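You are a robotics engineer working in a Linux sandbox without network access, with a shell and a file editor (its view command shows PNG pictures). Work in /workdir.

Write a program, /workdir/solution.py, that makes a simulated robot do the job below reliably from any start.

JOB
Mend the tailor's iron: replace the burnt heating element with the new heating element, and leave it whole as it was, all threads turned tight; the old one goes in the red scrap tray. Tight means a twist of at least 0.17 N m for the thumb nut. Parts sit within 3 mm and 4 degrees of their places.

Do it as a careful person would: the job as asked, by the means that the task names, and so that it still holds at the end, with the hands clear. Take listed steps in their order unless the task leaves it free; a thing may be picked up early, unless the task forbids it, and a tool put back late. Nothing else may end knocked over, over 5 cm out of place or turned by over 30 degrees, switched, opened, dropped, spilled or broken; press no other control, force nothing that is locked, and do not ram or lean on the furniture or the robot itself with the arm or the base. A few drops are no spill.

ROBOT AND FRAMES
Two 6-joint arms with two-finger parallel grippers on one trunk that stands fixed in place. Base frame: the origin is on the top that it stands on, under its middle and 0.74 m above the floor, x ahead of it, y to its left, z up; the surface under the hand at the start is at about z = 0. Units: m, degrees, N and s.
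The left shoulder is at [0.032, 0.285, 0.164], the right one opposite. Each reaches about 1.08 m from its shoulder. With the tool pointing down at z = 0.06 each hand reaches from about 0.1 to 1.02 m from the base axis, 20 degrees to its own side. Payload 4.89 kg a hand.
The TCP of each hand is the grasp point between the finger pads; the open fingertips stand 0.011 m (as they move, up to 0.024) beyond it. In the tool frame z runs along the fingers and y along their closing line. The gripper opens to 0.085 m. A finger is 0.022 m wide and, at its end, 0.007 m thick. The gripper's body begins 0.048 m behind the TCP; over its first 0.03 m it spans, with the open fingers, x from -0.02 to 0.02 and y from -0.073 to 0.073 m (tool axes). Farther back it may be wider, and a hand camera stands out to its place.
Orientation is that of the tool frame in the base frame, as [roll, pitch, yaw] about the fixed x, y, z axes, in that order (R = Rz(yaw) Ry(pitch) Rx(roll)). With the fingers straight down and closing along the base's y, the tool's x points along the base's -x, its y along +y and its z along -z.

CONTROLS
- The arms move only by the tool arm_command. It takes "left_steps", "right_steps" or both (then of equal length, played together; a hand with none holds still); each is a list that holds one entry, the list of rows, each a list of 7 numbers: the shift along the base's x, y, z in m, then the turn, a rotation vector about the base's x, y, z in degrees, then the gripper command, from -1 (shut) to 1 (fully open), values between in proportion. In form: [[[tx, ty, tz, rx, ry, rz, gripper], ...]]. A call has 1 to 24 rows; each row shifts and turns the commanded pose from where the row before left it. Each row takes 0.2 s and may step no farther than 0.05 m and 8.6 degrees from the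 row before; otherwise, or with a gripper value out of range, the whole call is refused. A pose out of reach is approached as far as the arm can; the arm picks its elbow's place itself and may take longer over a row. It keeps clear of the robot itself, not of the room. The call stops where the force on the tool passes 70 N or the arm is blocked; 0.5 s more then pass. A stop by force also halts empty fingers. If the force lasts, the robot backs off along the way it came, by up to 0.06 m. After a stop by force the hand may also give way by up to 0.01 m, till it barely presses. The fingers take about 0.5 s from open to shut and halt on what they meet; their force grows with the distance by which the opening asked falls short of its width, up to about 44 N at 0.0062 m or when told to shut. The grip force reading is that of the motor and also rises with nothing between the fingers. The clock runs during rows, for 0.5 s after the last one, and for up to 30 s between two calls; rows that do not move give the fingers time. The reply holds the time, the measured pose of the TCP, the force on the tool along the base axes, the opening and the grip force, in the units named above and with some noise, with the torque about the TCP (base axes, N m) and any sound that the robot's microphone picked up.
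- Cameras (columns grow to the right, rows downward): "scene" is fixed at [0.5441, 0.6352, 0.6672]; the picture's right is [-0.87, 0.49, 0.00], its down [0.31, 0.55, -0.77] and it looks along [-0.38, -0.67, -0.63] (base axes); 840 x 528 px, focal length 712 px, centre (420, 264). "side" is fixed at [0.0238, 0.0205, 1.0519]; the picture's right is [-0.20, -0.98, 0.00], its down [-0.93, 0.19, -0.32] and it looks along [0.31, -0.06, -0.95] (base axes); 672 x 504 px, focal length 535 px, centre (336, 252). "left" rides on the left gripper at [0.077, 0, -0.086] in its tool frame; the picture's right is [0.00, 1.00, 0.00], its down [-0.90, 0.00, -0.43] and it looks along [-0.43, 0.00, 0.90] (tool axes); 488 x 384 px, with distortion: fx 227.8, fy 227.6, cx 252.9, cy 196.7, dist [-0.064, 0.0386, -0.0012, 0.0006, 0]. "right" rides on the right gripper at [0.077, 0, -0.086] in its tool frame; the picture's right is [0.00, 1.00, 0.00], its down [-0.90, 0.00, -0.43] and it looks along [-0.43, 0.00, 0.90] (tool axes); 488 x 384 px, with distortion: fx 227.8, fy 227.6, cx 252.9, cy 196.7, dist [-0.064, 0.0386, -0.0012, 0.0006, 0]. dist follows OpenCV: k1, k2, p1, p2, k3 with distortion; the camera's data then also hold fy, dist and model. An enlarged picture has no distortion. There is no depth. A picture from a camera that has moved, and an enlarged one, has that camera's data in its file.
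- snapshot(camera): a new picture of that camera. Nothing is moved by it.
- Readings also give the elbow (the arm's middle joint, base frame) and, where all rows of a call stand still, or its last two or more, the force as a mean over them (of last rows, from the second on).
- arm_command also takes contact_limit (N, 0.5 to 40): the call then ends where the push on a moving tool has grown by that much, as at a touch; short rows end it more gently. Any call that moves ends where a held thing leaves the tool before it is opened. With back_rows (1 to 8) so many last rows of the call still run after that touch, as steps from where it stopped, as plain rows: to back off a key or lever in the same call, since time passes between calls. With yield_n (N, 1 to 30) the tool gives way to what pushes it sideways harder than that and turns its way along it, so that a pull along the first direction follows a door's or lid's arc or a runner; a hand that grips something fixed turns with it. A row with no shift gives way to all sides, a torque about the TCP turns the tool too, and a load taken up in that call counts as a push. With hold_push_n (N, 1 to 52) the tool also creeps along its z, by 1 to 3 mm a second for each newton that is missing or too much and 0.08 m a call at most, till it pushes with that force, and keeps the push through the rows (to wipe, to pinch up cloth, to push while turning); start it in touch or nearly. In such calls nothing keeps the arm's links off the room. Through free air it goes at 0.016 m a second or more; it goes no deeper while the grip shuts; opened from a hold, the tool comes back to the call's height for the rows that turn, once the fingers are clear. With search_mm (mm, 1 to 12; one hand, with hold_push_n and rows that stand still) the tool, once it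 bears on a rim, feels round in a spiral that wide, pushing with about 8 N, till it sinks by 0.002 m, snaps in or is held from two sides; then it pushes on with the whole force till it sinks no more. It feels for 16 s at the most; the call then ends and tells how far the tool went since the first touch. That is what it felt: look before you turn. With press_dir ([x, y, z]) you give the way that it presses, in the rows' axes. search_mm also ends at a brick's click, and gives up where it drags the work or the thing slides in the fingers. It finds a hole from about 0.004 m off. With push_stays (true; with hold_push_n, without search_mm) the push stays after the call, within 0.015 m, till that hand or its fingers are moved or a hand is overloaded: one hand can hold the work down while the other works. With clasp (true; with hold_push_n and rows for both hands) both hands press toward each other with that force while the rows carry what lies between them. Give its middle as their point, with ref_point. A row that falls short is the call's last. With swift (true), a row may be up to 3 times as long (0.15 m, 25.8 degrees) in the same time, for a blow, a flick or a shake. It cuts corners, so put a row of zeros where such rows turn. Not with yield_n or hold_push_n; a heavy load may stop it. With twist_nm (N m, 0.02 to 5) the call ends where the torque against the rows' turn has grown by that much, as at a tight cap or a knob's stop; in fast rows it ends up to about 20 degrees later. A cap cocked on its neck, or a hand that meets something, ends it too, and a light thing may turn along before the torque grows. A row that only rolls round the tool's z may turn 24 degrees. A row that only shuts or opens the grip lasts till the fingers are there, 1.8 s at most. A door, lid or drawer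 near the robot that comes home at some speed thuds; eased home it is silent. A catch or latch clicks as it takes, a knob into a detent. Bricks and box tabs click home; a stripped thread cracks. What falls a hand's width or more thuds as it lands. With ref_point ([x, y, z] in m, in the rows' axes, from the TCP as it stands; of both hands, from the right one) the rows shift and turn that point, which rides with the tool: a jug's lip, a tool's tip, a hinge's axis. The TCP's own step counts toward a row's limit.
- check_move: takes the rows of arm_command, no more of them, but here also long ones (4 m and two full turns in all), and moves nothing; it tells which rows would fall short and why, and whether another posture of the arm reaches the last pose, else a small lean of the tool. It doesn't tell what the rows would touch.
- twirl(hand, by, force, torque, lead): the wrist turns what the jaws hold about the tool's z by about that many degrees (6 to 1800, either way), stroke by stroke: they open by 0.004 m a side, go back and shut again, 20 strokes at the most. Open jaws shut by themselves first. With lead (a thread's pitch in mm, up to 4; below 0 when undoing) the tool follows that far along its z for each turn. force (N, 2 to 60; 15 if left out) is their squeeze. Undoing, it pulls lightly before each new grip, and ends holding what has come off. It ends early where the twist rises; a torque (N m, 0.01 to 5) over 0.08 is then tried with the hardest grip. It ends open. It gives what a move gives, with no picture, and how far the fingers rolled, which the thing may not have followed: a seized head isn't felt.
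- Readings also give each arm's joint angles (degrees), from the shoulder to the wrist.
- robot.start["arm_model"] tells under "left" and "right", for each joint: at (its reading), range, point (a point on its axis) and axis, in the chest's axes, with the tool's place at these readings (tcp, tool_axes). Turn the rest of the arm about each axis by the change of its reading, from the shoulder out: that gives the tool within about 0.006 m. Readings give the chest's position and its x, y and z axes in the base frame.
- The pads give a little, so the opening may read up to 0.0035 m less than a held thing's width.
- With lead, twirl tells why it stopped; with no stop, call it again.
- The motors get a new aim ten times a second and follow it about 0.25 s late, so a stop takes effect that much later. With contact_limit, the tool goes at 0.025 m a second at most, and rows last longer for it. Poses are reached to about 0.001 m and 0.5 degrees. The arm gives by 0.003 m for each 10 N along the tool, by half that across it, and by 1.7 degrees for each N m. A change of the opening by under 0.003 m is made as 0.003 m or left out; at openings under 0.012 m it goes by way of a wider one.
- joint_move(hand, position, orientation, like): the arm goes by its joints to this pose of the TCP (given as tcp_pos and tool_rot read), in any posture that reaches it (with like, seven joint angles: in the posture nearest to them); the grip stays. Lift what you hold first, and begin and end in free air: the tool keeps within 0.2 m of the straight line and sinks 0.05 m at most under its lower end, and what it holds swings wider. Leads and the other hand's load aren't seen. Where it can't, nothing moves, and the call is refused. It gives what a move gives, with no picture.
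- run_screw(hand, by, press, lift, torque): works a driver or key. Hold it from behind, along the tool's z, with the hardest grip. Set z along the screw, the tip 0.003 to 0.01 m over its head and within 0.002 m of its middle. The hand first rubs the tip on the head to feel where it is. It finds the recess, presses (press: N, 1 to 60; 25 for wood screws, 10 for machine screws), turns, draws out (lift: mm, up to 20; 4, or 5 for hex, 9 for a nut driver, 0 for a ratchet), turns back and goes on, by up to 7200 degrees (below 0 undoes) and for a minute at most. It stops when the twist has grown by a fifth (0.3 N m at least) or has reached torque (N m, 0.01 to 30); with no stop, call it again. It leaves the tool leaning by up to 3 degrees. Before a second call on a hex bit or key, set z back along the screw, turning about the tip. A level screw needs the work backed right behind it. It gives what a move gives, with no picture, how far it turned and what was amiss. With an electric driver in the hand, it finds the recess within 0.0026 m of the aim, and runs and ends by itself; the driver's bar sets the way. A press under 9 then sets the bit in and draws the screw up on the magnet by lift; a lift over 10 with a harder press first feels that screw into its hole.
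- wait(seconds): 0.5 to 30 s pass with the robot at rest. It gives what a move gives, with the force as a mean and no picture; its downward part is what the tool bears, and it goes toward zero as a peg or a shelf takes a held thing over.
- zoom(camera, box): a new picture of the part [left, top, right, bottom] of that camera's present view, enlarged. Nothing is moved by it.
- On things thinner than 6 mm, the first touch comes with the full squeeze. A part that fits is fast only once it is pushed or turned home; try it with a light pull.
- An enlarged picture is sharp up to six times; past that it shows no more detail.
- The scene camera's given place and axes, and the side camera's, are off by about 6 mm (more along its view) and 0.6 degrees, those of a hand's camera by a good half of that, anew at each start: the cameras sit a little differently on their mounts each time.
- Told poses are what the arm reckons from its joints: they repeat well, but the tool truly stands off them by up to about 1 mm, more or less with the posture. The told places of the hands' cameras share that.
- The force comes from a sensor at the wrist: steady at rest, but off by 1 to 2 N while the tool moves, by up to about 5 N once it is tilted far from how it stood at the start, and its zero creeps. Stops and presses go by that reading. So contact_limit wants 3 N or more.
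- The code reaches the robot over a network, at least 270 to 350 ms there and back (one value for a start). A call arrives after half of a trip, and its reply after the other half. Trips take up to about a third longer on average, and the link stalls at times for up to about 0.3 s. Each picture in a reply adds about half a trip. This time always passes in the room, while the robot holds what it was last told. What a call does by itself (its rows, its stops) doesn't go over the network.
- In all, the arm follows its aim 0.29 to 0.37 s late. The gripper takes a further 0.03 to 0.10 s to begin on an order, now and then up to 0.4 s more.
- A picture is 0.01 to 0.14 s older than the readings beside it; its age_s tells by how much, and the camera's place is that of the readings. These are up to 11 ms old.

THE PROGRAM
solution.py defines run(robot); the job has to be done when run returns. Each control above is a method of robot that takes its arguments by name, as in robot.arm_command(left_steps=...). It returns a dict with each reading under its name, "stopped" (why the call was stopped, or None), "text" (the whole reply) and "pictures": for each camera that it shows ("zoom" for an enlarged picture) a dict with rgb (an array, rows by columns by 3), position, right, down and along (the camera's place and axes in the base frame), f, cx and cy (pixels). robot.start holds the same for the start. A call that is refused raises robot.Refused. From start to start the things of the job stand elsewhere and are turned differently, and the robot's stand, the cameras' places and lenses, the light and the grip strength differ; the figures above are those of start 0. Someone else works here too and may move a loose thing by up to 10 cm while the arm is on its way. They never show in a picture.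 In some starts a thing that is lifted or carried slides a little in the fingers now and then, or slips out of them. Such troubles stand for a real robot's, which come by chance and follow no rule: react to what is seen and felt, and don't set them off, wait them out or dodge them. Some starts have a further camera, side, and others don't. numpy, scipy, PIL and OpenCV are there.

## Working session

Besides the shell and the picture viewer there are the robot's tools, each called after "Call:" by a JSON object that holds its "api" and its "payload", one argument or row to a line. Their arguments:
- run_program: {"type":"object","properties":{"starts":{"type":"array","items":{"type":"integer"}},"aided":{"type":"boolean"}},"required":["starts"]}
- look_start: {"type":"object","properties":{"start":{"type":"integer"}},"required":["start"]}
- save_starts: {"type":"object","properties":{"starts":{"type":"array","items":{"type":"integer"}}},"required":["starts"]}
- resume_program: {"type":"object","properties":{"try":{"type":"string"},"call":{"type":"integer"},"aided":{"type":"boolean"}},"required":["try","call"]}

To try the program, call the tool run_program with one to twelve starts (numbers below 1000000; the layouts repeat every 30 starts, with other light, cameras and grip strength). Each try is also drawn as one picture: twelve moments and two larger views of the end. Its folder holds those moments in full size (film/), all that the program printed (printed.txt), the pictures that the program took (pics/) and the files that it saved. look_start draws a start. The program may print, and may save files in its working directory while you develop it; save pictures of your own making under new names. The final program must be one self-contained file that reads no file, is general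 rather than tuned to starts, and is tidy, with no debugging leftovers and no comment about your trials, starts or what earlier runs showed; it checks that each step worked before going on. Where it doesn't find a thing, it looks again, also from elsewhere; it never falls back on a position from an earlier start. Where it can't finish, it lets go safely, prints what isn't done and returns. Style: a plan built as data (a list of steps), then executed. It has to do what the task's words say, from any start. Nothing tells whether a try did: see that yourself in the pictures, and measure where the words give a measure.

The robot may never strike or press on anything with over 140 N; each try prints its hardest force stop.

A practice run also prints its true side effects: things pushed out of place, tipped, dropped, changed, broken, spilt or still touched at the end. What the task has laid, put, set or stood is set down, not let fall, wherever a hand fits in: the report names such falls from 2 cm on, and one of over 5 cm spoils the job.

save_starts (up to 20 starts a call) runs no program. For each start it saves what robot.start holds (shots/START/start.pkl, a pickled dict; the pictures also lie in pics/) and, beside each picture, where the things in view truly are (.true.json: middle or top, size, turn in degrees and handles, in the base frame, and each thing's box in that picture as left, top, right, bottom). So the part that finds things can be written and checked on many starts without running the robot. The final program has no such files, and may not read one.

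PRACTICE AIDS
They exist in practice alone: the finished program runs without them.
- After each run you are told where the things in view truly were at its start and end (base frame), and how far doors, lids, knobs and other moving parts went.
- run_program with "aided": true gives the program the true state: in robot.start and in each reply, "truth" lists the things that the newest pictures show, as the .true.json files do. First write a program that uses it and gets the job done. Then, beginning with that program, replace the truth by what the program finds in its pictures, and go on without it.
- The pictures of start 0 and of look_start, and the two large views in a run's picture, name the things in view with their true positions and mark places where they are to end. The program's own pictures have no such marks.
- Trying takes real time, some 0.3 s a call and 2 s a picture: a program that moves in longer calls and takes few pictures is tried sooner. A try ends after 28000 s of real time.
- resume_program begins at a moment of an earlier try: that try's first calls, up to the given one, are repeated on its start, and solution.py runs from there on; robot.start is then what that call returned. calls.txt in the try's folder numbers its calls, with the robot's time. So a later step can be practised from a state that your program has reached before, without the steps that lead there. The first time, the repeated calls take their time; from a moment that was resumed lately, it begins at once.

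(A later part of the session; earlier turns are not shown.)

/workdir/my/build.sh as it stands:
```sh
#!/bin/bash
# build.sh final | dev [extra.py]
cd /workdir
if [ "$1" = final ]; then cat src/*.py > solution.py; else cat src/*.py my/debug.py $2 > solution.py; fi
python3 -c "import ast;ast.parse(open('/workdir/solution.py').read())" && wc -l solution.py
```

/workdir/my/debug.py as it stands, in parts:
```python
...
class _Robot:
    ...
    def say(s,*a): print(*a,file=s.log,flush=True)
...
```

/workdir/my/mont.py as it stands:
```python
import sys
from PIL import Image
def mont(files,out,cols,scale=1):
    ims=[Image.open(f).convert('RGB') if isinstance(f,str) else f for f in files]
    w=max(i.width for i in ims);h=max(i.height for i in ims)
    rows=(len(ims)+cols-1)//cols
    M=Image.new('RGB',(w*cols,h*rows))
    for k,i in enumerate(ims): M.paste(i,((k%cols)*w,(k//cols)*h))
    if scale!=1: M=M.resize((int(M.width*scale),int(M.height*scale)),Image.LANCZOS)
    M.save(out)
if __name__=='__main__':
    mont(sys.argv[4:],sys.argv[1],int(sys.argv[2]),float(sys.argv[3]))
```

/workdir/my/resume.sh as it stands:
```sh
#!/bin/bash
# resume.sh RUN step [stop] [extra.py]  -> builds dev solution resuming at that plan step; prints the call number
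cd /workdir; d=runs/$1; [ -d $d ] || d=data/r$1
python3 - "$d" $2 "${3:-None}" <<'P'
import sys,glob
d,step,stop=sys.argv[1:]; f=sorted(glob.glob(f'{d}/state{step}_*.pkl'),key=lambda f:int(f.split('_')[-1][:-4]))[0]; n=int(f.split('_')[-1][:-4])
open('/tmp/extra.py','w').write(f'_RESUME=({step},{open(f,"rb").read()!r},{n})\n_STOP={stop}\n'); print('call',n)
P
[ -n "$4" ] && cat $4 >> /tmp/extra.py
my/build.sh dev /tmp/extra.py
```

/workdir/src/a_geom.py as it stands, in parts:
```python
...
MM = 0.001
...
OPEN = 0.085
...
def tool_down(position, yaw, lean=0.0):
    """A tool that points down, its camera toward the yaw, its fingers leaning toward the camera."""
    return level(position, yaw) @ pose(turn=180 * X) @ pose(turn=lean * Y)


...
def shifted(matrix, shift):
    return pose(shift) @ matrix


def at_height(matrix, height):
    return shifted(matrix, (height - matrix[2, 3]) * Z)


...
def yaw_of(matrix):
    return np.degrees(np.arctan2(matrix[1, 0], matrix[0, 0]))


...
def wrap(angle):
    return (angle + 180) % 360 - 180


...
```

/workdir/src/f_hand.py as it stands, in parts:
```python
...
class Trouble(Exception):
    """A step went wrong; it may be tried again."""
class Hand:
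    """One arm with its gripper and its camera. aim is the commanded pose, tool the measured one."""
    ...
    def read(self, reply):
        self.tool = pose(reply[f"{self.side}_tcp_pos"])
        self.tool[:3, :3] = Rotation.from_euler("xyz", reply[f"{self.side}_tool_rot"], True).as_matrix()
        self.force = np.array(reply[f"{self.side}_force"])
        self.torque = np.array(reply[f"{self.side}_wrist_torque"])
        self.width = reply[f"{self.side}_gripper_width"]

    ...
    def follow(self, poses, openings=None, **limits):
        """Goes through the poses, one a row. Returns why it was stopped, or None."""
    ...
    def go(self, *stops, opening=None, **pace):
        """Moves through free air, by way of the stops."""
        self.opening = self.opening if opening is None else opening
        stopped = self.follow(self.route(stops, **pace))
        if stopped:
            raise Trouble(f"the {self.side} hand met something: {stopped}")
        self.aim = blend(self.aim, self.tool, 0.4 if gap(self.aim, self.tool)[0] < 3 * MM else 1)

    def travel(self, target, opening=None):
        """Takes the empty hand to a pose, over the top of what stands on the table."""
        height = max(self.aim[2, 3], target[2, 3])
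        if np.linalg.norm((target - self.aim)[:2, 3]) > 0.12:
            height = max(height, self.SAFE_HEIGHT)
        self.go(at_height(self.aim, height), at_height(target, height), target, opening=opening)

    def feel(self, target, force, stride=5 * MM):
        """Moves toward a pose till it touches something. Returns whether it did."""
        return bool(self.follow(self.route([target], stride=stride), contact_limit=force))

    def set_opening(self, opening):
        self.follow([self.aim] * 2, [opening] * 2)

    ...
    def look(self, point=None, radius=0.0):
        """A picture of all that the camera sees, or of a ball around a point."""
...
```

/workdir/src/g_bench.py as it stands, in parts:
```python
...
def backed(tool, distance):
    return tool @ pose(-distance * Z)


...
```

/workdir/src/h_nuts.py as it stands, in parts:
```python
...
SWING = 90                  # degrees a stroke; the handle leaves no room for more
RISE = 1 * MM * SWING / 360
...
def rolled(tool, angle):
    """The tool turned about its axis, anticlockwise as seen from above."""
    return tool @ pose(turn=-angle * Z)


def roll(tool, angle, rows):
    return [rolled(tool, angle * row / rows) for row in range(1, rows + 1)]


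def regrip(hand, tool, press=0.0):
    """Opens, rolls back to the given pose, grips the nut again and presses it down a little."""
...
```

```bash
cd /workdir; d=$(ls -d runs/* | tail -1); echo $d; cut -c1-330 $d/log.txt | sed 's/-> \[/[/; s/j6 [-0-9.]*//'
```

```text
runs/017_start16
1 658.4 l 3 d [0.0, 0.0, 0.0] 0 {'hold_push_n': 8} [289.1, 32.5, 110.6] [179.6, 0.2, 90.0] F [-0.2, 2.6, 4.8] T [-0.13, 0.22, 0.07] w 0.0273   
2 660.0 l 3 d [1.0, 0.0, 0.0] 0 {'hold_push_n': 8} [289.2, 32.5, 110.6] [179.4, 0.1, 90.0] F [0.5, 0.8, 1.3] T [-0.29, 0.03, -0.01] w 0.0273   
3 661.7 l 3 d [-1.0, 0.0, 0.0] 0 {'hold_push_n': 8} [288.6, 32.6, 110.6] [179.4, 0.0, 90.0] F [1.1, 0.7, 2.9] T [-0.16, -0.04, -0.04] w 0.0273   
4 663.4 l 3 d [-1.0, 0.0, 0.0] 0 {'hold_push_n': 8} [287.9, 32.8, 110.5] [179.4, 0.0, 90.0] F [3.5, -0.3, 3.3] T [0.16, 0.11, 0.08] w 0.0273   
5 665.0 l 3 d [1.0, 0.0, 0.0] 0 {'hold_push_n': 8} [287.9, 32.8, 110.5] [179.3, 0.0, 90.0] F [-1.1, 1.7, 6.1] T [0.12, -0.23, 0.12] w 0.0273   
6 666.7 l 3 d [0.0, 1.0, 0.0] 0 {'hold_push_n': 8} [288.1, 33.3, 110.5] [179.3, 0.1, 90.0] F [0.9, -1.2, 5.1] T [0.09, 0.37, 0.12] w 0.0273   
7 668.4 l 3 d [0.0, -1.0, 0.0] 0 {'hold_push_n': 8} [288.0, 33.0, 110.4] [179.4, 0.0, 90.0] F [-0.3, 0.2, 1.8] T [-0.01, -0.1, 0.02] w 0.0273   
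8 670.0 l 3 d [0.0, -1.0, 0.0] 0 {'hold_push_n': 8} [288.2, 32.4, 110.5] [179.4, 0.0, 90.0] F [-1.4, 2.4, 5.6] T [0.17, -0.12, 0.05] w 0.0273   
9 671.7 l 3 d [0.0, 1.0, 0.0] 0 {'hold_push_n': 8} [288.2, 32.9, 110.5] [179.3, 0.1, 90.0] F [1.1, -0.7, 2.4] T [-0.16, 0.13, 0.06] w 0.0273   
10 674.4 l 3 d [0.0, 0.0, 0.0] 0  [288.0, 33.0, 110.3] [179.3, 0.0, 90.0] F [0.4, 0.5, 0.7] T [-0.09, 0.07, 0.03] w 0.0528   
11 676.0 l 3 d [-0.9, 0.3, 90.0] 0  [287.6, 33.0, 198.8] [179.3, 0.1, 90.0] F [-0.1, 0.4, -0.1] T [-0.08, -0.02, 0.01] w 0.0528   
12 zoom {'camera': 'left', 'box': [106, 52, 400, 283]} [new [291, 17, 38] -90 0] [hood [288, 25, 78] -90 1] [nut [290, 193, 9] -126 0] [nut [344, -100, 21] -126 0] [burnt [354, 296, 16] -180 0] [soleplate [290, 15, 43] -90 0] [tray [355, 295, 14] -90 0] [element [330, -239, 7] -89 0] [leaflet [614, -10, 133] -90 0]
```

```bash
cd /workdir; cat > /tmp/x.py <<'E'
def run(robot):
    global _R
    robot.start["pictures"]["left"]=robot.snapshot(camera="left")["pictures"]["left"]; robot.start.setdefault("arm_model",{"left":{"point":[[.06,.42,0]]}})
    _R=_Robot(robot); h=Hand(_R,'left'); h.opening=0
    h.follow([h.aim]*3,[0.052]*3); h.go(backed(h.aim,.12),opening=None); h.set_opening(OPEN)
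    def see(p,yaw,lean,*ts):
        h.go(tool_down((*p[:2],.22),yaw,lean),tool_down(p,yaw,lean))
        for t,r in ts: h.look(np.array(t),r)
        h.go(tool_down((*p[:2],.22),yaw,lean))
    see((.40,-.07,.07),0-20,-15,((.295,-.10,.03),.03),((.33,-.03,.03),.03))
    see((.40,.10,.07),0+20,-15,((.345,.10,.03),.03))
    see((.29,.215,.07),90,-15,((.29,.14,.03),.06))
    see((.19,-.07,.08),190,-15,((.285,-.10,.03),.03))
E
my/build.sh dev /tmp/x.py
```

```text
1135 solution.py
```

Call:
{"api": "resume_program", "payload": {
  "try": "014_start16",
  "call": 227,
  "aided": true
}}

```text
start 16: the program ran to its end; ended at 691 s after 17 calls; force stops 0; side effects: none; picture: runs/018_start16/film.png
truly, at the start (base frame, m): new heating element middle [0.373, -0.307, 0.022], turned -175.0 degrees; iron hood middle [0.29, 0.024, 0.076], turned -90.0 degrees; thumb nut middle [0.29, 0.126, 0.071], turned -90.0 degrees; thumb nut middle [0.29, -0.062, 0.071], turned -90.0 degrees; red scrap tray inside top [0.355, 0.295, 0.004], turned -90.0 degrees; leaflet middle [0.614, -0.01, 0.133], turned -90.0 degrees; scrap tray middle [0.355, 0.295, 0.014], turned -90.0 degrees; element rest middle [0.33, -0.239, 0.007], turned -90.0 degrees
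truly, at the end (base frame, m): iron hood middle [0.29, 0.024, 0.078], turned -90.0 degrees; thumb nut middle [0.29, 0.193, 0.009], turned -126.0 degrees; thumb nut middle [0.344, -0.1, 0.021], turned -126.0 degrees; burnt heating element middle [0.354, 0.296, 0.016], turned -180.0 degrees; red scrap tray inside top [0.355, 0.295, 0.004], turned -90.0 degrees; iron soleplate middle [0.29, 0.015, 0.043], turned -90.0 degrees; element rest middle [0.33, -0.239, 0.007], turned -89.0 degrees; leaflet middle [0.614, -0.01, 0.133], turned -90.0 degrees
```

```bash
cd /workdir; d=$(ls -d runs/* | tail -1); echo $d; tail -3 $d/log.txt | cut -c1-200; rm -f /tmp/m.png; python3 my/mont.py /tmp/m.png 3 1.2 $d/pics/*zoom.png; ls $d/pics | head -20
```

```text
runs/018_start16
14 688.0 l 19 d [-99.8, -285.0, -139.8] 100  -> [190.8, -70.0, 80.1] [179.8, 15.2, -170.2] F [0.2, 0.2, 0.6] T [-0.04, 0.07, 0.03] w 0.0851 j6 76.3  
15 zoom {'camera': 'left', 'box': [160, 238, 244, 304]} 
16 690.5 l 5 d [-0.3, 0.0, 140.0] 0  -> [189.9, -70.0, 220.1] [179.9, 15.1, -170.2] F [-0.1, 0.0, 0.1] T [0.01, 0.01, 0.03] w 0.0851 j6 76.3  
275_zoom.json
275_zoom.png
276_left.json
276_left.png
281_zoom.json
281_zoom.png
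282_zoom.json
282_zoom.png
285_zoom.json
285_zoom.png
288_zoom.json
288_zoom.png
291_zoom.json
291_zoom.png
```

View /tmp/m.png

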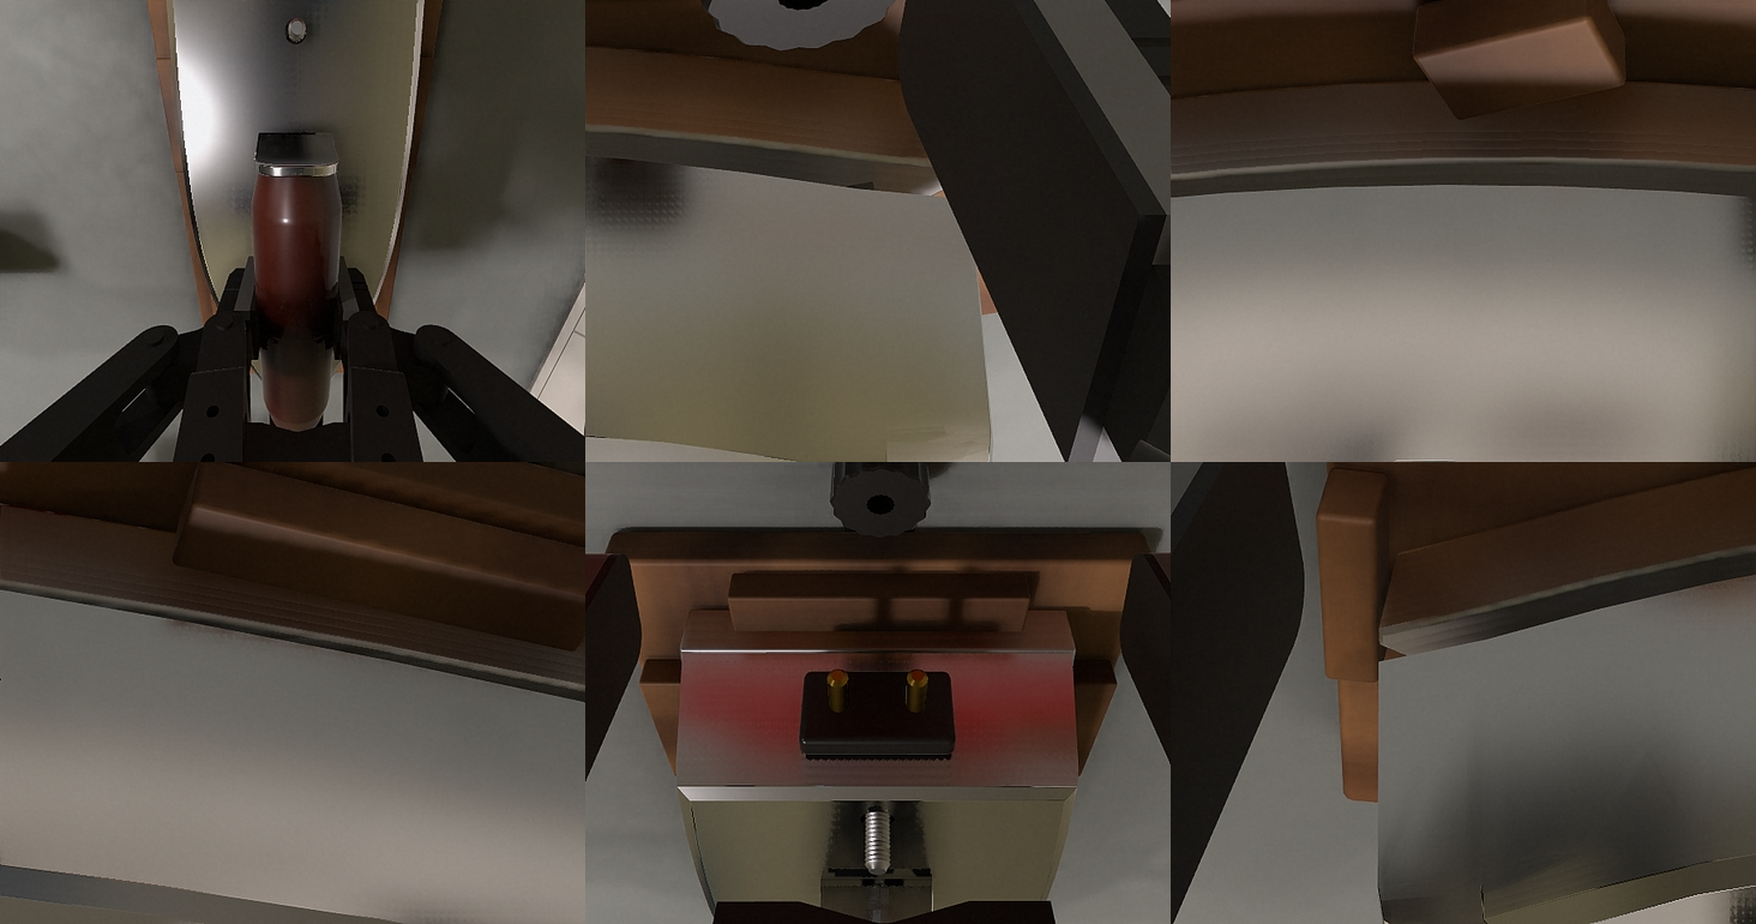

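```bash
cd /workdir; cat > /tmp/x.py <<'E'
def run(robot):
    global _R
    robot.start["pictures"]["left"]=robot.snapshot(camera="left")["pictures"]["left"]; robot.start.setdefault("arm_model",{"left":{"point":[[.06,.42,0]]}})
    _R=_Robot(robot); h=Hand(_R,'left'); h.opening=0; a=shifted(h.aim,-1*MM*Z)
    for m in ((0,0),(1,0),(2,0),(3,0),(0,0),(0,-1.5),(0,-3),(0,0),(0,3),(0,0)):
        h.follow([shifted(a,np.array([*m,0])*MM)]*3); h.look(np.array([.29,.1,.06]),.1) if m in((3,0),(0,-3),(0,3)) else 0
    h.feel(shifted(h.aim,-5*MM*Z),5,2*MM)
    h.follow([h.aim]*3,[0.052]*3); h.go(backed(h.aim,.09)); h.look(np.array([.29,.03,.04]),.13)
E
my/build.sh dev /tmp/x.py
```

```text
1130 solution.py
```

Call:
{"api": "resume_program", "payload": {
  "try": "014_start16",
  "call": 227,
  "aided": true
}}

```text
start 16: the program ran to its end; ended at 681 s after 18 calls; force stops 0; side effects: none; picture: runs/019_start16/film.png
truly, at the start (base frame, m): new heating element middle [0.373, -0.307, 0.022], turned -175.0 degrees; iron hood middle [0.29, 0.024, 0.076], turned -90.0 degrees; thumb nut middle [0.29, 0.126, 0.071], turned -90.0 degrees; thumb nut middle [0.29, -0.062, 0.071], turned -90.0 degrees; red scrap tray inside top [0.355, 0.295, 0.004], turned -90.0 degrees; leaflet middle [0.614, -0.01, 0.133], turned -90.0 degrees; scrap tray middle [0.355, 0.295, 0.014], turned -90.0 degrees; element rest middle [0.33, -0.239, 0.007], turned -90.0 degrees
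truly, at the end (base frame, m): new heating element middle [0.29, 0.018, 0.038], turned -90.0 degrees; iron hood middle [0.289, 0.025, 0.076], turned -90.0 degrees; thumb nut middle [0.29, 0.193, 0.009], turned -126.0 degrees; thumb nut middle [0.344, -0.1, 0.021], turned -126.0 degrees; burnt heating element middle [0.354, 0.296, 0.016], turned -180.0 degrees; red scrap tray inside top [0.355, 0.295, 0.004], turned -90.0 degrees; iron soleplate middle [0.29, 0.015, 0.043], turned -90.0 degrees; scrap tray middle [0.355, 0.295, 0.014], turned -90.0 degrees; element rest middle [0.33, -0.239, 0.007], turned -89.0 degrees; leaflet middle [0.614, -0.01, 0.133], turned -90.0 degrees
```

```bash
cd /workdir; d=$(ls -d runs/* | tail -1); echo $d; cut -c1-200 $d/log.txt | sed 's/-> \[/[/; s/j6 [-0-9.]*//'
```

```text
runs/019_start16
1 658.4 l 3 d [0.0, 0.0, -1.0] 0  [288.7, 32.5, 110.7] [179.4, 0.2, 90.0] F [-0.5, 0.9, -2.8] T [-0.25, 0.0, 0.01] w 0.0273   
2 660.0 l 3 d [1.0, 0.0, 0.0] 0  [289.5, 32.7, 110.1] [179.4, -0.1, 90.0] F [0.0, 0.6, -3.6] T [-0.06, 0.06, 0.03] w 0.0273   
3 661.7 l 3 d [1.0, 0.0, 0.0] 0  [290.7, 32.6, 110.0] [179.5, -0.1, 90.0] F [-0.5, 0.6, -3.7] T [-0.05, 0.04, 0.05] w 0.0273   
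4 663.4 l 3 d [1.0, 0.0, 0.0] 0  [290.9, 32.6, 109.9] [179.6, -0.1, 90.0] F [-2.8, 0.3, -2.6] T [0.0, 0.09, 0.05] w 0.0273   
5 zoom {'camera': 'left', 'box': [23, 0, 477, 358]} [hood [291, 24, 77] -90 1] [nut [290, 193, 9] -126 0] [nut [344, -100, 21] -126 0] [burnt [354, 296, 16] -180 0] [soleplate [290, 15, 43] -90 0] [tr
6 665.6 l 3 d [-3.0, 0.0, 0.0] 0  [288.9, 32.8, 109.6] [179.4, -0.2, 89.9] F [0.9, 0.5, -3.6] T [-0.02, 0.09, 0.0] w 0.0273   
7 667.2 l 3 d [0.0, -1.5, 0.0] 0  [288.6, 31.2, 109.7] [179.4, -0.1, 90.0] F [0.4, 0.5, -4.0] T [-0.01, 0.07, 0.0] w 0.0273   
8 668.9 l 3 d [0.0, -1.5, 0.0] 0  [288.9, 30.4, 109.4] [179.2, -0.3, 90.0] F [0.8, 3.0, -4.1] T [0.07, -0.05, 0.13] w 0.0273   
9 zoom {'camera': 'left', 'box': [24, 0, 482, 361]} [hood [289, 23, 76] -90 0]
10 671.1 l 3 d [0.0, 3.0, 0.0] 0  [288.6, 32.7, 109.5] [179.4, 0.0, 90.0] F [-0.3, -0.3, -2.8] T [0.19, 0.15, 0.07] w 0.0273   
11 672.7 l 3 d [0.0, 3.0, 0.0] 0  [288.9, 34.0, 110.6] [179.4, 0.4, 90.0] F [1.1, -6.9, -5.6] T [-0.28, -0.05, 0.1] w 0.0273   
12 zoom {'camera': 'left', 'box': [27, 0, 480, 356]} [hood [289, 26, 78] -90 1]
13 674.9 l 3 d [0.0, -3.0, 0.0] 0  [288.6, 33.2, 109.7] [179.4, -0.2, 90.0] F [-0.3, 0.9, -3.6] T [-0.01, -0.04, 0.05] w 0.0273   
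14 676.6 l 3 d [0.0, 0.0, -5.0] 0 {'contact_limit': 5} [288.7, 32.9, 109.0] [179.3, -0.4, 90.0] F [0.3, -0.2, -2.1] T [0.11, 0.0, 0.05] w 0.0273  row 3 (left): touch; cmd now lies on the ro
15 678.5 l 3 d [0.0, 0.0, 0.0] 0  [288.6, 33.1, 109.1] [179.3, 0.1, 90.0] F [0.5, 0.2, 0.3] T [-0.05, 0.07, 0.03] w 0.0528   
16 680.1 l 3 d [-0.9, 0.3, 90.0] 0  [287.8, 33.0, 198.3] [179.3, 0.2, 90.0] F [0.1, 0.7, 0.0] T [-0.12, 0.02, 0.0] w 0.0528   
17 zoom {'camera': 'left', 'box': [105, 51, 400, 283]} [new [290, 18, 38] -90 0] [hood [289, 25, 76] -90 0]
```

```bash
cd /workdir
tail -5 runs/014_start21/log.txt | cut -c1-200
cat > /tmp/x.py <<'E'
def run(robot):
    global _R
    robot.start["pictures"]={"left":robot.snapshot(camera="left")["pictures"]["left"]}; robot.start.setdefault("arm_model",{"left":{"point":[[.06,.42,0]]}})
    _R=_Robot(robot); h=Hand(_R,'left')
    if h.width>.015:
        h.opening=0
        h.follow(roll(h.aim,-60,10),twist_nm=.1); h.follow([h.aim]*3)
        for k in range(22):
            h.follow([rolled(h.aim,-1.5)]*3)
            if k in (9,):
                for j in range(8): h.follow([rolled(h.aim,1.5)]*3)
                for j in range(8): h.follow([rolled(h.aim,-1.5)]*3)
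        return
    p=np.array([.381,.190,.009]) if h.tool[0,3]>.27 else np.array([.285,.179,.012])
    h.opening=.03; h.go(at_height(h.aim,.2)); h.travel(tool_down((.3,.15,.37),180),OPEN); h.look(); h.look(p,.15); h.look(p,.04)
    for yaw,z in ((180,.15),(90,.15),(225,.12),(135,.1)):
        h.travel(tool_down((*p[:2],z),yaw),.044); h.look(p,.024)
E
my/build.sh dev /tmp/x.py
```

```text
250 700.5 l 1 d [-0.0, 4.1, -4.8] 0  -> [239.4, 130.2, 110.9] [-179.8, -0.1, 90.6] F [0.0, 0.1, 0.0] T [0.02, -0.03, 0.0] w 0.0239 j6 -54.4  
251 704.0 l 18 d [0.0, 0.2, -17.2] 0 {'contact_limit': 3} -> [239.5, 130.4, 99.7] [-179.8, -0.1, 90.6] F [-0.6, -0.1, 1.0] T [0.01, -0.1, 0.01] w 0.0239 j6 -54.3 row 13 (left): touch; cmd now lies on 
252 707.8 l 9 d [0.1, -3.9, -5.6] 45  -> [239.2, 126.8, 94.8] [-179.9, -0.2, 135.9] F [-1.7, -0.5, 0.6] T [-0.03, -0.07, 0.02] w 0.0053 j6 -8.5  ['heard: thud']
!!!!! the thumb nut is not between the fingers
253 snapshot {'camera': 'scene'} [new [241, 18, 38] -90 0] [hood [240, 25, 76] -90 0] [nut [285, 179, 11] 65 90]
1139 solution.py
```

Call:
{"api": "resume_program", "payload": {
  "try": "015_start16",
  "call": 286,
  "aided": true
}}

```text
start 16: the program ran to its end; ended at 888 s after 41 calls; force stops 0; side effects: tailor nut0 is still touched; picture: runs/020_start16/film.png
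truly, at the start (base frame, m): new heating element middle [0.373, -0.307, 0.022], turned -175.0 degrees; iron hood middle [0.29, 0.024, 0.076], turned -90.0 degrees; thumb nut middle [0.29, 0.126, 0.071], turned -90.0 degrees; thumb nut middle [0.29, -0.062, 0.071], turned -90.0 degrees; red scrap tray inside top [0.355, 0.295, 0.004], turned -90.0 degrees; leaflet middle [0.614, -0.01, 0.133], turned -90.0 degrees; scrap tray middle [0.355, 0.295, 0.014], turned -90.0 degrees; element rest middle [0.33, -0.239, 0.007], turned -90.0 degrees
truly, at the end (base frame, m): iron hood middle [0.289, 0.025, 0.077], turned -90.0 degrees; thumb nut middle [0.289, 0.127, 0.071], turned -13.0 degrees; thumb nut middle [0.344, -0.1, 0.021], turned -126.0 degrees; burnt heating element middle [0.354, 0.296, 0.016], turned -180.0 degrees; red scrap tray inside top [0.355, 0.295, 0.004], turned -90.0 degrees; iron soleplate middle [0.29, 0.016, 0.043], turned -90.0 degrees; scrap tray middle [0.355, 0.295, 0.014], turned -90.0 degrees; leaflet middle [0.614, -0.01, 0.133], turned -90.0 degrees; element rest middle [0.33, -0.239, 0.007], turned -89.0 degrees
```

```bash
cd /workdir; d=$(ls -d runs/* | tail -1); echo $d; cut -c1-260 $d/log.txt | sed 's/.*-> \[[^]]*\]//; s/j6 [-0-9.]*//'
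```

```text
runs/020_start16
 [-179.9, -0.1, 86.4] F [-1.3, 0.7, 1.0] T [-0.08, -0.09, -0.1] w 0.022  row 9 (left): the torque grew by the amount asked; cmd is now the measured one 
 [-179.8, -0.1, 86.7] F [-0.8, 0.7, 1.1] T [-0.08, 0.02, -0.01] w 0.022   
 [-179.9, -0.1, 85.3] F [0.3, 0.4, 0.6] T [-0.09, 0.01, 0.04] w 0.022   
 [-179.9, -0.1, 83.8] F [-0.1, -0.2, 0.1] T [-0.07, 0.02, 0.02] w 0.022   
 [-179.8, -0.1, 82.3] F [0.0, 0.2, 0.2] T [-0.06, 0.04, 0.04] w 0.022   
 [-179.9, -0.1, 80.9] F [0.8, 0.2, 0.3] T [-0.09, 0.19, 0.06] w 0.022   
 [-179.9, -0.2, 79.4] F [0.9, -0.3, 0.0] T [-0.03, 0.17, 0.05] w 0.022   
 [-179.8, -0.2, 77.9] F [0.3, 0.5, 1.0] T [-0.1, 0.13, 0.09] w 0.022   
 [-179.8, -0.2, 76.5] F [1.6, -0.1, 0.1] T [-0.07, 0.16, 0.04] w 0.022   
 [-179.7, -0.3, 75.0] F [1.0, -0.1, 0.2] T [-0.04, 0.1, 0.02] w 0.022   
 [-179.7, -0.3, 73.6] F [-0.9, 0.6, 1.0] T [-0.13, -0.07, 0.07] w 0.022   
 [-179.7, -0.3, 72.1] F [0.0, 1.0, 1.0] T [-0.18, 0.08, 0.08] w 0.022   
 [-179.8, -0.1, 73.1] F [-0.3, -0.2, 0.3] T [0.17, -0.04, -0.01] w 0.022   
 [-179.7, -0.1, 74.6] F [0.0, 1.3, 1.8] T [-0.13, 0.02, 0.03] w 0.022   
 [-179.6, -0.1, 76.1] F [1.8, 0.3, 0.1] T [-0.06, 0.12, -0.01] w 0.022   
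 [-179.7, -0.2, 77.6] F [0.7, 0.5, 0.1] T [-0.09, 0.24, -0.02] w 0.022   
 [-179.7, -0.3, 79.1] F [0.6, -0.8, 0.2] T [0.04, 0.02, -0.01] w 0.022   
 [-179.7, -0.2, 80.6] F [0.3, 0.2, -0.1] T [0.02, 0.05, 0.01] w 0.022   
 [-179.7, -0.2, 82.1] F [-0.5, 1.6, 2.9] T [-0.09, 0.23, -0.03] w 0.022   
 [-179.6, -0.3, 83.6] F [0.7, -0.3, 0.1] T [-0.04, 0.09, -0.04] w 0.022   
 [-179.7, -0.3, 82.5] F [0.3, 0.4, 0.3] T [-0.08, 0.03, 0.06] w 0.022   
 [-179.8, -0.2, 81.1] F [0.4, 0.1, 0.5] T [0.1, 0.03, 0.06] w 0.022   
 [-179.7, -0.1, 79.6] F [1.8, 0.9, 0.4] T [-0.18, 0.22, 0.07] w 0.022   
 [-179.7, -0.2, 78.2] F [2.1, 0.8, 0.4] T [-0.14, 0.19, 0.08] w 0.022   
 [-179.7, -0.3, 76.4] F [-0.5, 1.0, 0.9] T [-0.15, -0.05, 0.07] w 0.022   
 [-179.8, -0.1, 75.0] F [0.3, 0.1, 0.1] T [0.1, -0.06, 0.04] w 0.022   
 [-179.8, -0.1, 73.5] F [-0.3, 0.6, 1.6] T [-0.07, 0.19, 0.07] w 0.022   
 [-179.7, -0.2, 72.1] F [0.5, -0.3, 0.5] T [-0.02, 0.14, 0.04] w 0.022   
 [-179.7, -0.2, 70.6] F [0.6, 0.1, 0.7] T [-0.13, 0.13, 0.07] w 0.022   
 [-179.7, -0.2, 68.9] F [-0.2, 0.5, 0.7] T [-0.1, -0.03, 0.07] w 0.022   
 [-179.6, -0.2, 67.5] F [-0.5, 1.0, 1.2] T [-0.11, 0.02, 0.07] w 0.022   
 [-179.7, -0.1, 66.0] F [-0.4, 0.3, 0.9] T [0.07, -0.03, 0.04] w 0.022   
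 [-179.7, -0.1, 64.7] F [0.7, 0.4, 0.2] T [-0.01, 0.17, 0.09] w 0.022   
 [-179.6, -0.2, 63.3] F [-0.5, 0.6, 1.0] T [-0.05, -0.06, 0.08] w 0.022   
 [-179.7, -0.2, 61.5] F [-0.1, 1.0, 1.1] T [-0.15, -0.01, 0.1] w 0.022   
 [-179.7, 0.0, 60.1] F [0.0, 0.6, 0.5] T [0.06, -0.01, 0.11] w 0.022   
 [-179.7, -0.1, 58.7] F [-0.3, 0.4, 1.0] T [-0.08, 0.11, 0.1] w 0.022   
 [-179.8, -0.2, 57.0] F [0.3, -1.1, 0.1] T [0.13, 0.03, 0.08] w 0.022   
 [-179.8, -0.3, 55.6] F [0.9, -0.6, 0.4] T [0.06, 0.03, 0.14] w 0.022   
 [-179.9, -0.3, 54.2] F [0.8, 0.1, 0.3] T [-0.05, -0.03, 0.15] w 0.022   
```

```bash
cd /workdir; python3 - <<'E'
s=open('/tmp/x.py').read()
a=s.index("        h.follow(roll(h.aim,-60,10)"); b=s.index("        return")
s=s[:a]+'''        c=tool_down(h.aim[:3,3],135)
        for stroke in range(2):
            regrip(h,c); h.follow([h.aim]*3,[.032]*3); h.follow([h.aim]*3,[0]*3)
            for k in range(11):
                h.follow(roll(h.aim,-8,2)+[rolled(h.aim,-8)]*2)
                if k%4==3: _R.say(_R.wait(seconds=2)['left_wrist_torque'])
                if h.torque[2]>.9: return
'''+s[b:]
open('/tmp/x.py','w').write(s)
E
my/build.sh dev /tmp/x.py; tail -2 runs/020_start16/calls.txt | cut -c1-100
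```

```text
1140 solution.py
326 886.0 s arm_command
327 887.7 s arm_command
```

Call:
{"api": "resume_program", "payload": {
  "try": "020_start16",
  "call": 326,
  "aided": true
}}

```text
start 16: the program ran to its end; ended at 954 s after 33 calls; force stops 0; side effects: tailor nut0 is still touched; picture: runs/021_start16/film.png
truly, at the start (base frame, m): new heating element middle [0.373, -0.307, 0.022], turned -175.0 degrees; iron hood middle [0.29, 0.024, 0.076], turned -90.0 degrees; thumb nut middle [0.29, 0.126, 0.071], turned -90.0 degrees; thumb nut middle [0.29, -0.062, 0.071], turned -90.0 degrees; red scrap tray inside top [0.355, 0.295, 0.004], turned -90.0 degrees; leaflet middle [0.614, -0.01, 0.133], turned -90.0 degrees; scrap tray middle [0.355, 0.295, 0.014], turned -90.0 degrees; element rest middle [0.33, -0.239, 0.007], turned -90.0 degrees
truly, at the end (base frame, m): iron hood middle [0.289, 0.025, 0.077], turned -90.0 degrees; thumb nut middle [0.29, 0.127, 0.071], turned -58.0 degrees; thumb nut middle [0.344, -0.1, 0.021], turned -126.0 degrees; burnt heating element middle [0.354, 0.296, 0.016], turned -180.0 degrees; red scrap tray inside top [0.355, 0.295, 0.004], turned -90.0 degrees; iron soleplate middle [0.289, 0.016, 0.043], turned -90.0 degrees; scrap tray middle [0.355, 0.295, 0.014], turned -90.0 degrees; leaflet middle [0.614, -0.01, 0.133], turned -90.0 degrees; element rest middle [0.33, -0.239, 0.007], turned -89.0 degrees
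```

```bash
cd /workdir; d=$(ls -d runs/* | tail -1); echo $d; cut -c1-260 $d/log.txt | sed 's/.*-> \[[^]]*\]//; s/j6 [-0-9.]*//; s/wait.*//' | grep .; grep -A12 "===== 3" runs/014_start16/log.txt | tail -8| sed 's/.*-> \[[^]]*\]//; s/j6 [-0-9.]*//'
```

```text
runs/021_start16
 [179.8, 0.1, 134.9] F [-0.9, 0.3, 0.6] T [-0.19, -0.06, 0.08] w 0.0234   
 [179.8, 0.1, 134.9] F [-0.1, 0.7, 0.2] T [-0.13, -0.02, 0.0] w 0.0325   
 [179.8, 0.1, 135.0] F [-0.5, 0.6, 0.7] T [-0.12, -0.08, -0.02] w 0.0234   
 [179.8, 0.2, 127.1] F [-1.3, 1.4, 2.0] T [-0.06, -0.18, 0.16] w 0.0234   
 [179.9, 0.3, 119.2] F [1.4, 0.6, -0.1] T [-0.19, 0.12, 0.18] w 0.0241   
 [179.9, 0.3, 111.0] F [0.8, -0.5, 0.2] T [-0.16, 0.15, 0.15] w 0.0241   
 [179.9, 0.3, 102.8] F [-0.3, -0.3, 0.1] T [-0.12, 0.03, 0.16] w 0.0234   
8 
[-0.19, 0.15, 0.04]
 [179.9, 0.3, 94.9] F [0.1, 0.3, 0.3] T [-0.14, 0.05, 0.06] w 0.0231   
 [179.9, 0.4, 87.0] F [0.3, 0.4, 0.3] T [-0.14, 0.17, 0.16] w 0.022   
 [180.0, 0.4, 79.2] F [-3.3, 1.9, 4.2] T [-0.24, -0.24, 0.28] w 0.0224   
 [-180.0, 0.4, 71.3] F [-3.0, 2.6, 3.2] T [-0.26, -0.14, 0.29] w 0.0224   
13 
[-0.16, -0.18, 0.13]
 [180.0, 0.4, 63.3] F [1.4, -0.4, 0.0] T [-0.02, 0.11, 0.21] w 0.0231   
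 [179.9, 0.4, 54.9] F [-1.8, 1.9, 2.6] T [-0.19, -0.19, 0.22] w 0.0234   
 [179.8, 0.3, 47.1] F [1.0, -0.6, 0.2] T [0.02, 0.04, 0.22] w 0.0241   
 [179.7, 0.3, 134.6] F [2.5, 0.8, 0.3] T [-0.27, 0.23, 0.11] w 0.0241   
 [179.8, 0.3, 134.6] F [0.1, 0.6, 0.3] T [-0.09, 0.02, 0.0] w 0.0315   
 [179.8, 0.3, 134.6] F [-0.8, 0.3, 1.2] T [-0.06, 0.04, -0.05] w 0.0241   
 [179.9, 0.4, 126.9] F [0.1, 0.0, -0.3] T [-0.12, 0.01, 0.1] w 0.0234   
 [179.9, 0.4, 118.8] F [-1.0, 1.7, 1.7] T [-0.14, -0.08, 0.03] w 0.0231   
 [180.0, 0.5, 111.3] F [1.0, 0.9, 0.1] T [-0.18, 0.05, 0.27] w 0.022   
 [179.9, 0.2, 103.2] F [1.0, -0.5, 0.2] T [-0.02, 0.18, 0.25] w 0.0227   
24 
[-0.04, -0.01, 0.13]
 [179.9, 0.4, 95.2] F [-0.3, 0.6, 0.3] T [-0.17, -0.05, 0.29] w 0.0231   
 [179.9, 0.4, 87.4] F [-0.2, 0.5, 0.5] T [-0.12, 0.03, 0.25] w 0.0234   
 [179.9, 0.4, 79.0] F [0.3, -0.1, 0.2] T [-0.1, -0.12, 0.24] w 0.0241   
 [179.9, 0.4, 71.1] F [-0.5, 0.4, 1.0] T [-0.06, 0.06, 0.16] w 0.0234   
29 
[-0.09, -0.08, 0.04]
 [179.8, 0.3, 62.5] F [0.0, -0.3, 0.5] T [-0.02, -0.03, -0.08] w 0.0227   
 [179.8, 0.3, 55.4] F [1.2, 1.3, 0.5] T [-0.05, 0.2, 0.32] w 0.0224   
 [179.8, 0.3, 47.3] F [-1.1, 0.5, 2.2] T [-0.05, -0.12, 0.32] w 0.0231   
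 [180.0, 0.0, 89.9] F [0.2, 0.3, 0.5] T [-0.05, 0.02, 0.01] w 0.0315   
 [180.0, 0.0, 89.9] F [0.3, 0.2, 0.7] T [-0.03, 0.03, 0.0] w 0.0315   
 [-180.0, 0.1, 45.0] F [2.5, -2.3, 0.2] T [-0.03, -0.03, 0.0] w 0.0241   
 [179.8, -0.1, 135.1] F [-3.5, -1.4, -1.5] T [0.1, -0.06, 0.0] w 0.0241   
 [179.8, 0.0, 44.7] F [0.2, -0.5, 0.8] T [-0.07, -0.09, -0.01] w 0.0241   
 [179.6, -0.2, 135.1] F [-2.7, -1.4, -2.0] T [0.08, -0.05, 0.0] w 0.0241   
 [-179.9, 0.0, 45.0] F [0.9, -0.3, 0.6] T [-0.05, 0.02, -0.01] w 0.0241   
 [-180.0, -0.1, 135.1] F [-3.5, -0.4, -1.3] T [-0.06, -0.05, 0.0] w 0.0241   
```

```bash
cd /workdir; grep -A8 "===== 3" runs/014_start21/log.txt | cut -c1-120; cat > /tmp/x2.py <<'E'
def screw_on(hand, tool, expected):
    _R.say('expected',expected); lim=iter([.1,.15,.2,.25,.3,.35,.4,.45,.5,.6,.7]); L=next(lim)
    for stroke in range(27):
        regrip(hand, rolled(shifted(tool, -stroke * RISE * Z), SWING / 2), 0.7 * MM)
        if stroke<expected-4: hand.follow(roll(hand.aim,-SWING,5)); continue
        end=yaw_of(hand.aim)-SWING
        while (left:=wrap(yaw_of(hand.aim)-end))>3:
            if hand.follow(roll(hand.aim,-left,min(24,int(left/4)+1)),twist_nm=L):
                hand.look(hand.tool[:3,3],.03)
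                L=next(lim,None)
                if L is None: raise Trouble('end')
    raise Trouble('end')
E
my/resume.sh 014_start21 9 10 /tmp/x2.py
```

```text
===== 3 take off the heel nut call 32
33 87.7 l 14 d [-0.7, -0.1, 0.2] 85  -> [240.0, 127.0, 152.4] [179.9, 0.2, 90.5] F [0.1, -0.3, 0.1] T [0.04, 0.0, 0.01] 
34 zoom {'camera': 'left', 'box': [212, 162, 293, 226]} 
   # refine thumb nut [240.2, 126.7, 62.0] y90.3 t0.0 s0.68 sup [1. 1.] guess [240.2, 126.6, 62.0] y90.3 t0.0
35 89.5 l 1 d [0.1, -0.1, 0.0] 0  -> [240.1, 126.9, 152.3] [-179.9, -0.3, 90.5] F [0.2, -0.1, 0.0] T [0.01, 0.01, 0.01] 
36 93.2 l 13 d [0.0, -0.1, -63.7] 0 {'contact_limit': 5} -> [239.8, 126.6, 88.4] [-179.9, -0.3, 90.4] F [0.3, -0.3, 0.5]
37 94.8 l 3 d [0.0, 0.0, 0.0] 0  -> [239.8, 126.6, 88.4] [-179.9, -0.3, 90.4] F [0.2, 0.0, 0.4] T [0.01, 0.02, 0.01] w 0
38 98.3 l 9 d [0.0, 0.0, 0.0] -45  -> [240.0, 126.3, 88.6] [179.9, 0.0, 45.2] F [0.5, -1.5, 2.1] T [0.06, 0.03, -0.01] w
39 100.9 l 7 d [0.0, 0.0, 1.8] 90  -> [239.4, 126.3, 88.8] [180.0, 0.0, 135.2] F [-0.5, -0.6, -2.6] T [0.04, -0.04, -0.0
call 240
1136 solution.py
```

Call:
{"api": "resume_program", "payload": {
  "try": "014_start21",
  "call": 240,
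  "aided": true
}}

```text
start 21: the program ran to its end; ended at 886 s after 83 calls; force stops 0; side effects: tailor nut0 is still touched; picture: runs/022_start21/film.png
truly, at the start (base frame, m): new heating element middle [0.174, -0.266, 0.023], turned 174.0 degrees; iron hood middle [0.24, 0.024, 0.076], turned -90.0 degrees; thumb nut middle [0.24, 0.126, 0.071], turned -90.0 degrees; thumb nut middle [0.24, -0.062, 0.071], turned -90.0 degrees; red scrap tray inside top [0.305, 0.295, 0.004], turned -90.0 degrees; leaflet middle [0.521, -0.029, 0.133], turned -100.0 degrees; scrap tray middle [0.305, 0.295, 0.014], turned -90.0 degrees; element rest middle [0.28, -0.24, 0.007], turned -90.0 degrees
truly, at the end (base frame, m): new heating element middle [0.241, 0.018, 0.038], turned -90.0 degrees; iron hood middle [0.24, 0.025, 0.076], turned -89.0 degrees; thumb nut middle [0.239, 0.127, 0.071], turned -165.0 degrees; thumb nut middle [0.296, -0.1, 0.021], turned 158.0 degrees; burnt heating element middle [0.306, 0.295, 0.016], turned 179.0 degrees; red scrap tray inside top [0.305, 0.295, 0.004], turned -90.0 degrees; iron soleplate middle [0.24, 0.016, 0.043], turned -90.0 degrees; scrap tray middle [0.305, 0.295, 0.014], turned -90.0 degrees; leaflet middle [0.521, -0.029, 0.133], turned -100.0 degrees; element rest middle [0.281, -0.24, 0.007], turned -90.0 degrees
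screw on the heel nut: end
Not done: screw on the heel nut; screw on the tip nut; take the hands clear
```

```bash
cd /workdir; d=$(ls -d runs/* | tail -1); echo $d; grep expected $d/log.txt; grep -c "l 9 d" $d/log.txt; grep -B2 -A60 -m1 twist_nm $d/log.txt | sed 's/.* d \[[^]]*\]//; s/-> \[[^]]*\]//; s/j6 [-0-9.]*//; s/zoom {[^}]*}//; s/the torque grew.*//' | cut -c1-130
```

```text
runs/022_start21
expected 24
26
 -90   [179.5, -0.1, 45.8] F [0.9, 0.5, -0.3] T [-0.07, -0.03, 0.04] w 0.0236   
 90   [-180.0, 0.2, 135.6] F [-0.3, 0.9, 0.5] T [0.06, -0.17, -0.01] w 0.0236   
 -90 {'twist_nm': 0.1}  [179.6, -0.2, 45.7] F [-0.7, 0.6, 0.4] T [-0.09, -0.14, 0.03] w 0.0236   
 90   [179.9, 0.1, 135.7] F [0.8, 0.6, 0.4] T [-0.07, 0.01, 0.04] w 0.0236   
 -90 {'twist_nm': 0.1}  [179.8, 0.3, 46.0] F [-3.1, -1.8, 0.5] T [-0.03, -0.02, 0.03] w 0.0232   
 90   [-180.0, 0.1, 135.7] F [-1.1, -2.1, -0.1] T [0.18, -0.13, -0.01] w 0.0232   
 -90 {'twist_nm': 0.1}  [179.9, -0.1, 46.2] F [-0.7, 0.7, 1.2] T [0.01, -0.11, 0.02] w 0.0224   
 90   [-180.0, 0.1, 135.8] F [-1.2, -0.1, 0.5] T [0.01, -0.05, 0.0] w 0.0224   
 -90 {'twist_nm': 0.1}  [-179.7, 0.2, 46.3] F [0.6, -0.4, -0.1] T [0.04, 0.02, 0.01] w 0.0224   
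 90   [179.8, 0.3, 136.1] F [-0.6, 0.7, 2.8] T [0.03, -0.04, 0.02] w 0.0224   
 -90 {'twist_nm': 0.1}  [179.9, 0.2, 120.8] F [-1.2, 0.3, 1.8] T [0.03, 0.02, -0.12] w 0.022  row 5 (left): 
302  [new [241, 18, 38] -90 0] [nut [239, 127, 71] -127 0] [soleplate [240, 16, 43] -90 0]
 -75 {'twist_nm': 0.15}  [179.8, 0.1, 116.4] F [-0.5, 0.1, 0.8] T [0.21, -0.16, -0.18] w 0.022  row 3 (left): 
304  [nut [239, 127, 71] -131 0]
 -71 {'twist_nm': 0.2}  [179.8, 0.1, 113.8] F [-1.0, 1.2, 2.1] T [0.2, -0.16, -0.21] w 0.022  row 3 (left): 
306  [nut [239, 127, 71] -134 0]
 -68 {'twist_nm': 0.25}  [179.8, 0.2, 106.5] F [-0.3, 1.2, 1.2] T [-0.04, 0.18, -0.26] w 0.022  row 3 (left): 
308  [nut [239, 127, 71] -141 0]
 -61 {'twist_nm': 0.3}  [179.8, 0.2, 104.6] F [1.5, 0.3, -0.1] T [-0.03, 0.08, -0.3] w 0.022  row 3 (left): 
310  [nut [239, 127, 71] -142 0]
 -59 {'twist_nm': 0.35}  [179.9, 0.2, 101.6] F [0.1, 0.8, 0.5] T [-0.01, -0.04, -0.35] w 0.022  row 3 (left): 
312  [nut [239, 127, 71] -146 0]
 -56 {'twist_nm': 0.4}  [179.9, 0.2, 99.2] F [-0.1, 0.7, 0.3] T [0.01, -0.02, -0.39] w 0.022  row 3 (left): 
314  [nut [239, 127, 71] -148 0]
 -54 {'twist_nm': 0.45}  [180.0, 0.3, 95.7] F [0.1, 0.1, 0.4] T [0.05, 0.0, -0.43] w 0.022  row 3 (left): 
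316  [nut [239, 127, 71] -152 0]
 -50 {'twist_nm': 0.5}  [180.0, 0.3, 91.8] F [0.1, 0.4, -0.1] T [-0.01, -0.06, -0.31] w 0.022  row 3 (left): 
318  [nut [239, 127, 71] -155 0]
 -46 {'twist_nm': 0.6}  [-180.0, 0.3, 85.7] F [0.3, 0.3, -0.5] T [0.06, -0.01, -0.15] w 0.0224  row 3 (left): 
320  [nut [239, 127, 71] -160 0]
 -40 {'twist_nm': 0.7}  [180.0, 0.3, 80.0] F [-0.2, 0.1, -0.1] T [0.06, -0.07, -0.12] w 0.0224  row 3 (left): 
322  [nut [239, 127, 71] -165 0]
!!!!! end
323 snapshot {'camera': 'scene'} [burnt [306, 295, 16] 179 0]
```

```bash
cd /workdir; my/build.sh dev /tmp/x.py
```

```text
1140 solution.py
```

Call:
{"api": "resume_program", "payload": {
  "try": "014_start16",
  "call": 243,
  "aided": true
}}

```text
start 16: the program ran to its end; ended at 715 s after 14 calls; force stops 0; side effects: none; picture: runs/023_start16/film.png
truly, at the start (base frame, m): new heating element middle [0.373, -0.307, 0.022], turned -175.0 degrees; iron hood middle [0.29, 0.024, 0.076], turned -90.0 degrees; thumb nut middle [0.29, 0.126, 0.071], turned -90.0 degrees; thumb nut middle [0.29, -0.062, 0.071], turned -90.0 degrees; red scrap tray inside top [0.355, 0.295, 0.004], turned -90.0 degrees; leaflet middle [0.614, -0.01, 0.133], turned -90.0 degrees; scrap tray middle [0.355, 0.295, 0.014], turned -90.0 degrees; element rest middle [0.33, -0.239, 0.007], turned -90.0 degrees
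truly, at the end (base frame, m): iron hood middle [0.29, 0.024, 0.078], turned -90.0 degrees; thumb nut middle [0.381, 0.19, 0.009], turned 118.0 degrees; thumb nut middle [0.344, -0.1, 0.021], turned -126.0 degrees; burnt heating element middle [0.354, 0.296, 0.016], turned -180.0 degrees; red scrap tray inside top [0.355, 0.295, 0.004], turned -90.0 degrees; scrap tray middle [0.355, 0.295, 0.014], turned -90.0 degrees; iron soleplate middle [0.29, 0.015, 0.043], turned -90.0 degrees; leaflet middle [0.614, -0.01, 0.133], turned -90.0 degrees; valve weight middle [0.345, 0.62, 0.027], turned -90.0 degrees; element rest middle [0.33, -0.239, 0.007], turned -89.0 degrees
```

Call:
{"api": "resume_program", "payload": {
  "try": "014_start21",
  "call": 253,
  "aided": true
}}

```text
start 21: the program ran to its end; ended at 735 s after 14 calls; force stops 0; side effects: none; picture: runs/024_start21/film.png
truly, at the start (base frame, m): new heating element middle [0.174, -0.266, 0.023], turned 174.0 degrees; iron hood middle [0.24, 0.024, 0.076], turned -90.0 degrees; thumb nut middle [0.24, 0.126, 0.071], turned -90.0 degrees; thumb nut middle [0.24, -0.062, 0.071], turned -90.0 degrees; red scrap tray inside top [0.305, 0.295, 0.004], turned -90.0 degrees; leaflet middle [0.521, -0.029, 0.133], turned -100.0 degrees; scrap tray middle [0.305, 0.295, 0.014], turned -90.0 degrees; element rest middle [0.28, -0.24, 0.007], turned -90.0 degrees
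truly, at the end (base frame, m): iron hood middle [0.24, 0.025, 0.076], turned -90.0 degrees; thumb nut middle [0.285, 0.179, 0.011], turned 65.0 degrees; thumb nut middle [0.296, -0.1, 0.021], turned 158.0 degrees; burnt heating element middle [0.306, 0.295, 0.016], turned 179.0 degrees; red scrap tray inside top [0.305, 0.295, 0.004], turned -90.0 degrees; scrap tray middle [0.305, 0.295, 0.014], turned -90.0 degrees; iron soleplate middle [0.24, 0.015, 0.043], turned -90.0 degrees; leaflet middle [0.521, -0.029, 0.133], turned -100.0 degrees; element rest middle [0.281, -0.24, 0.007], turned -90.0 degrees; valve weight middle [0.295, 0.62, 0.027], turned -90.0 degrees
```

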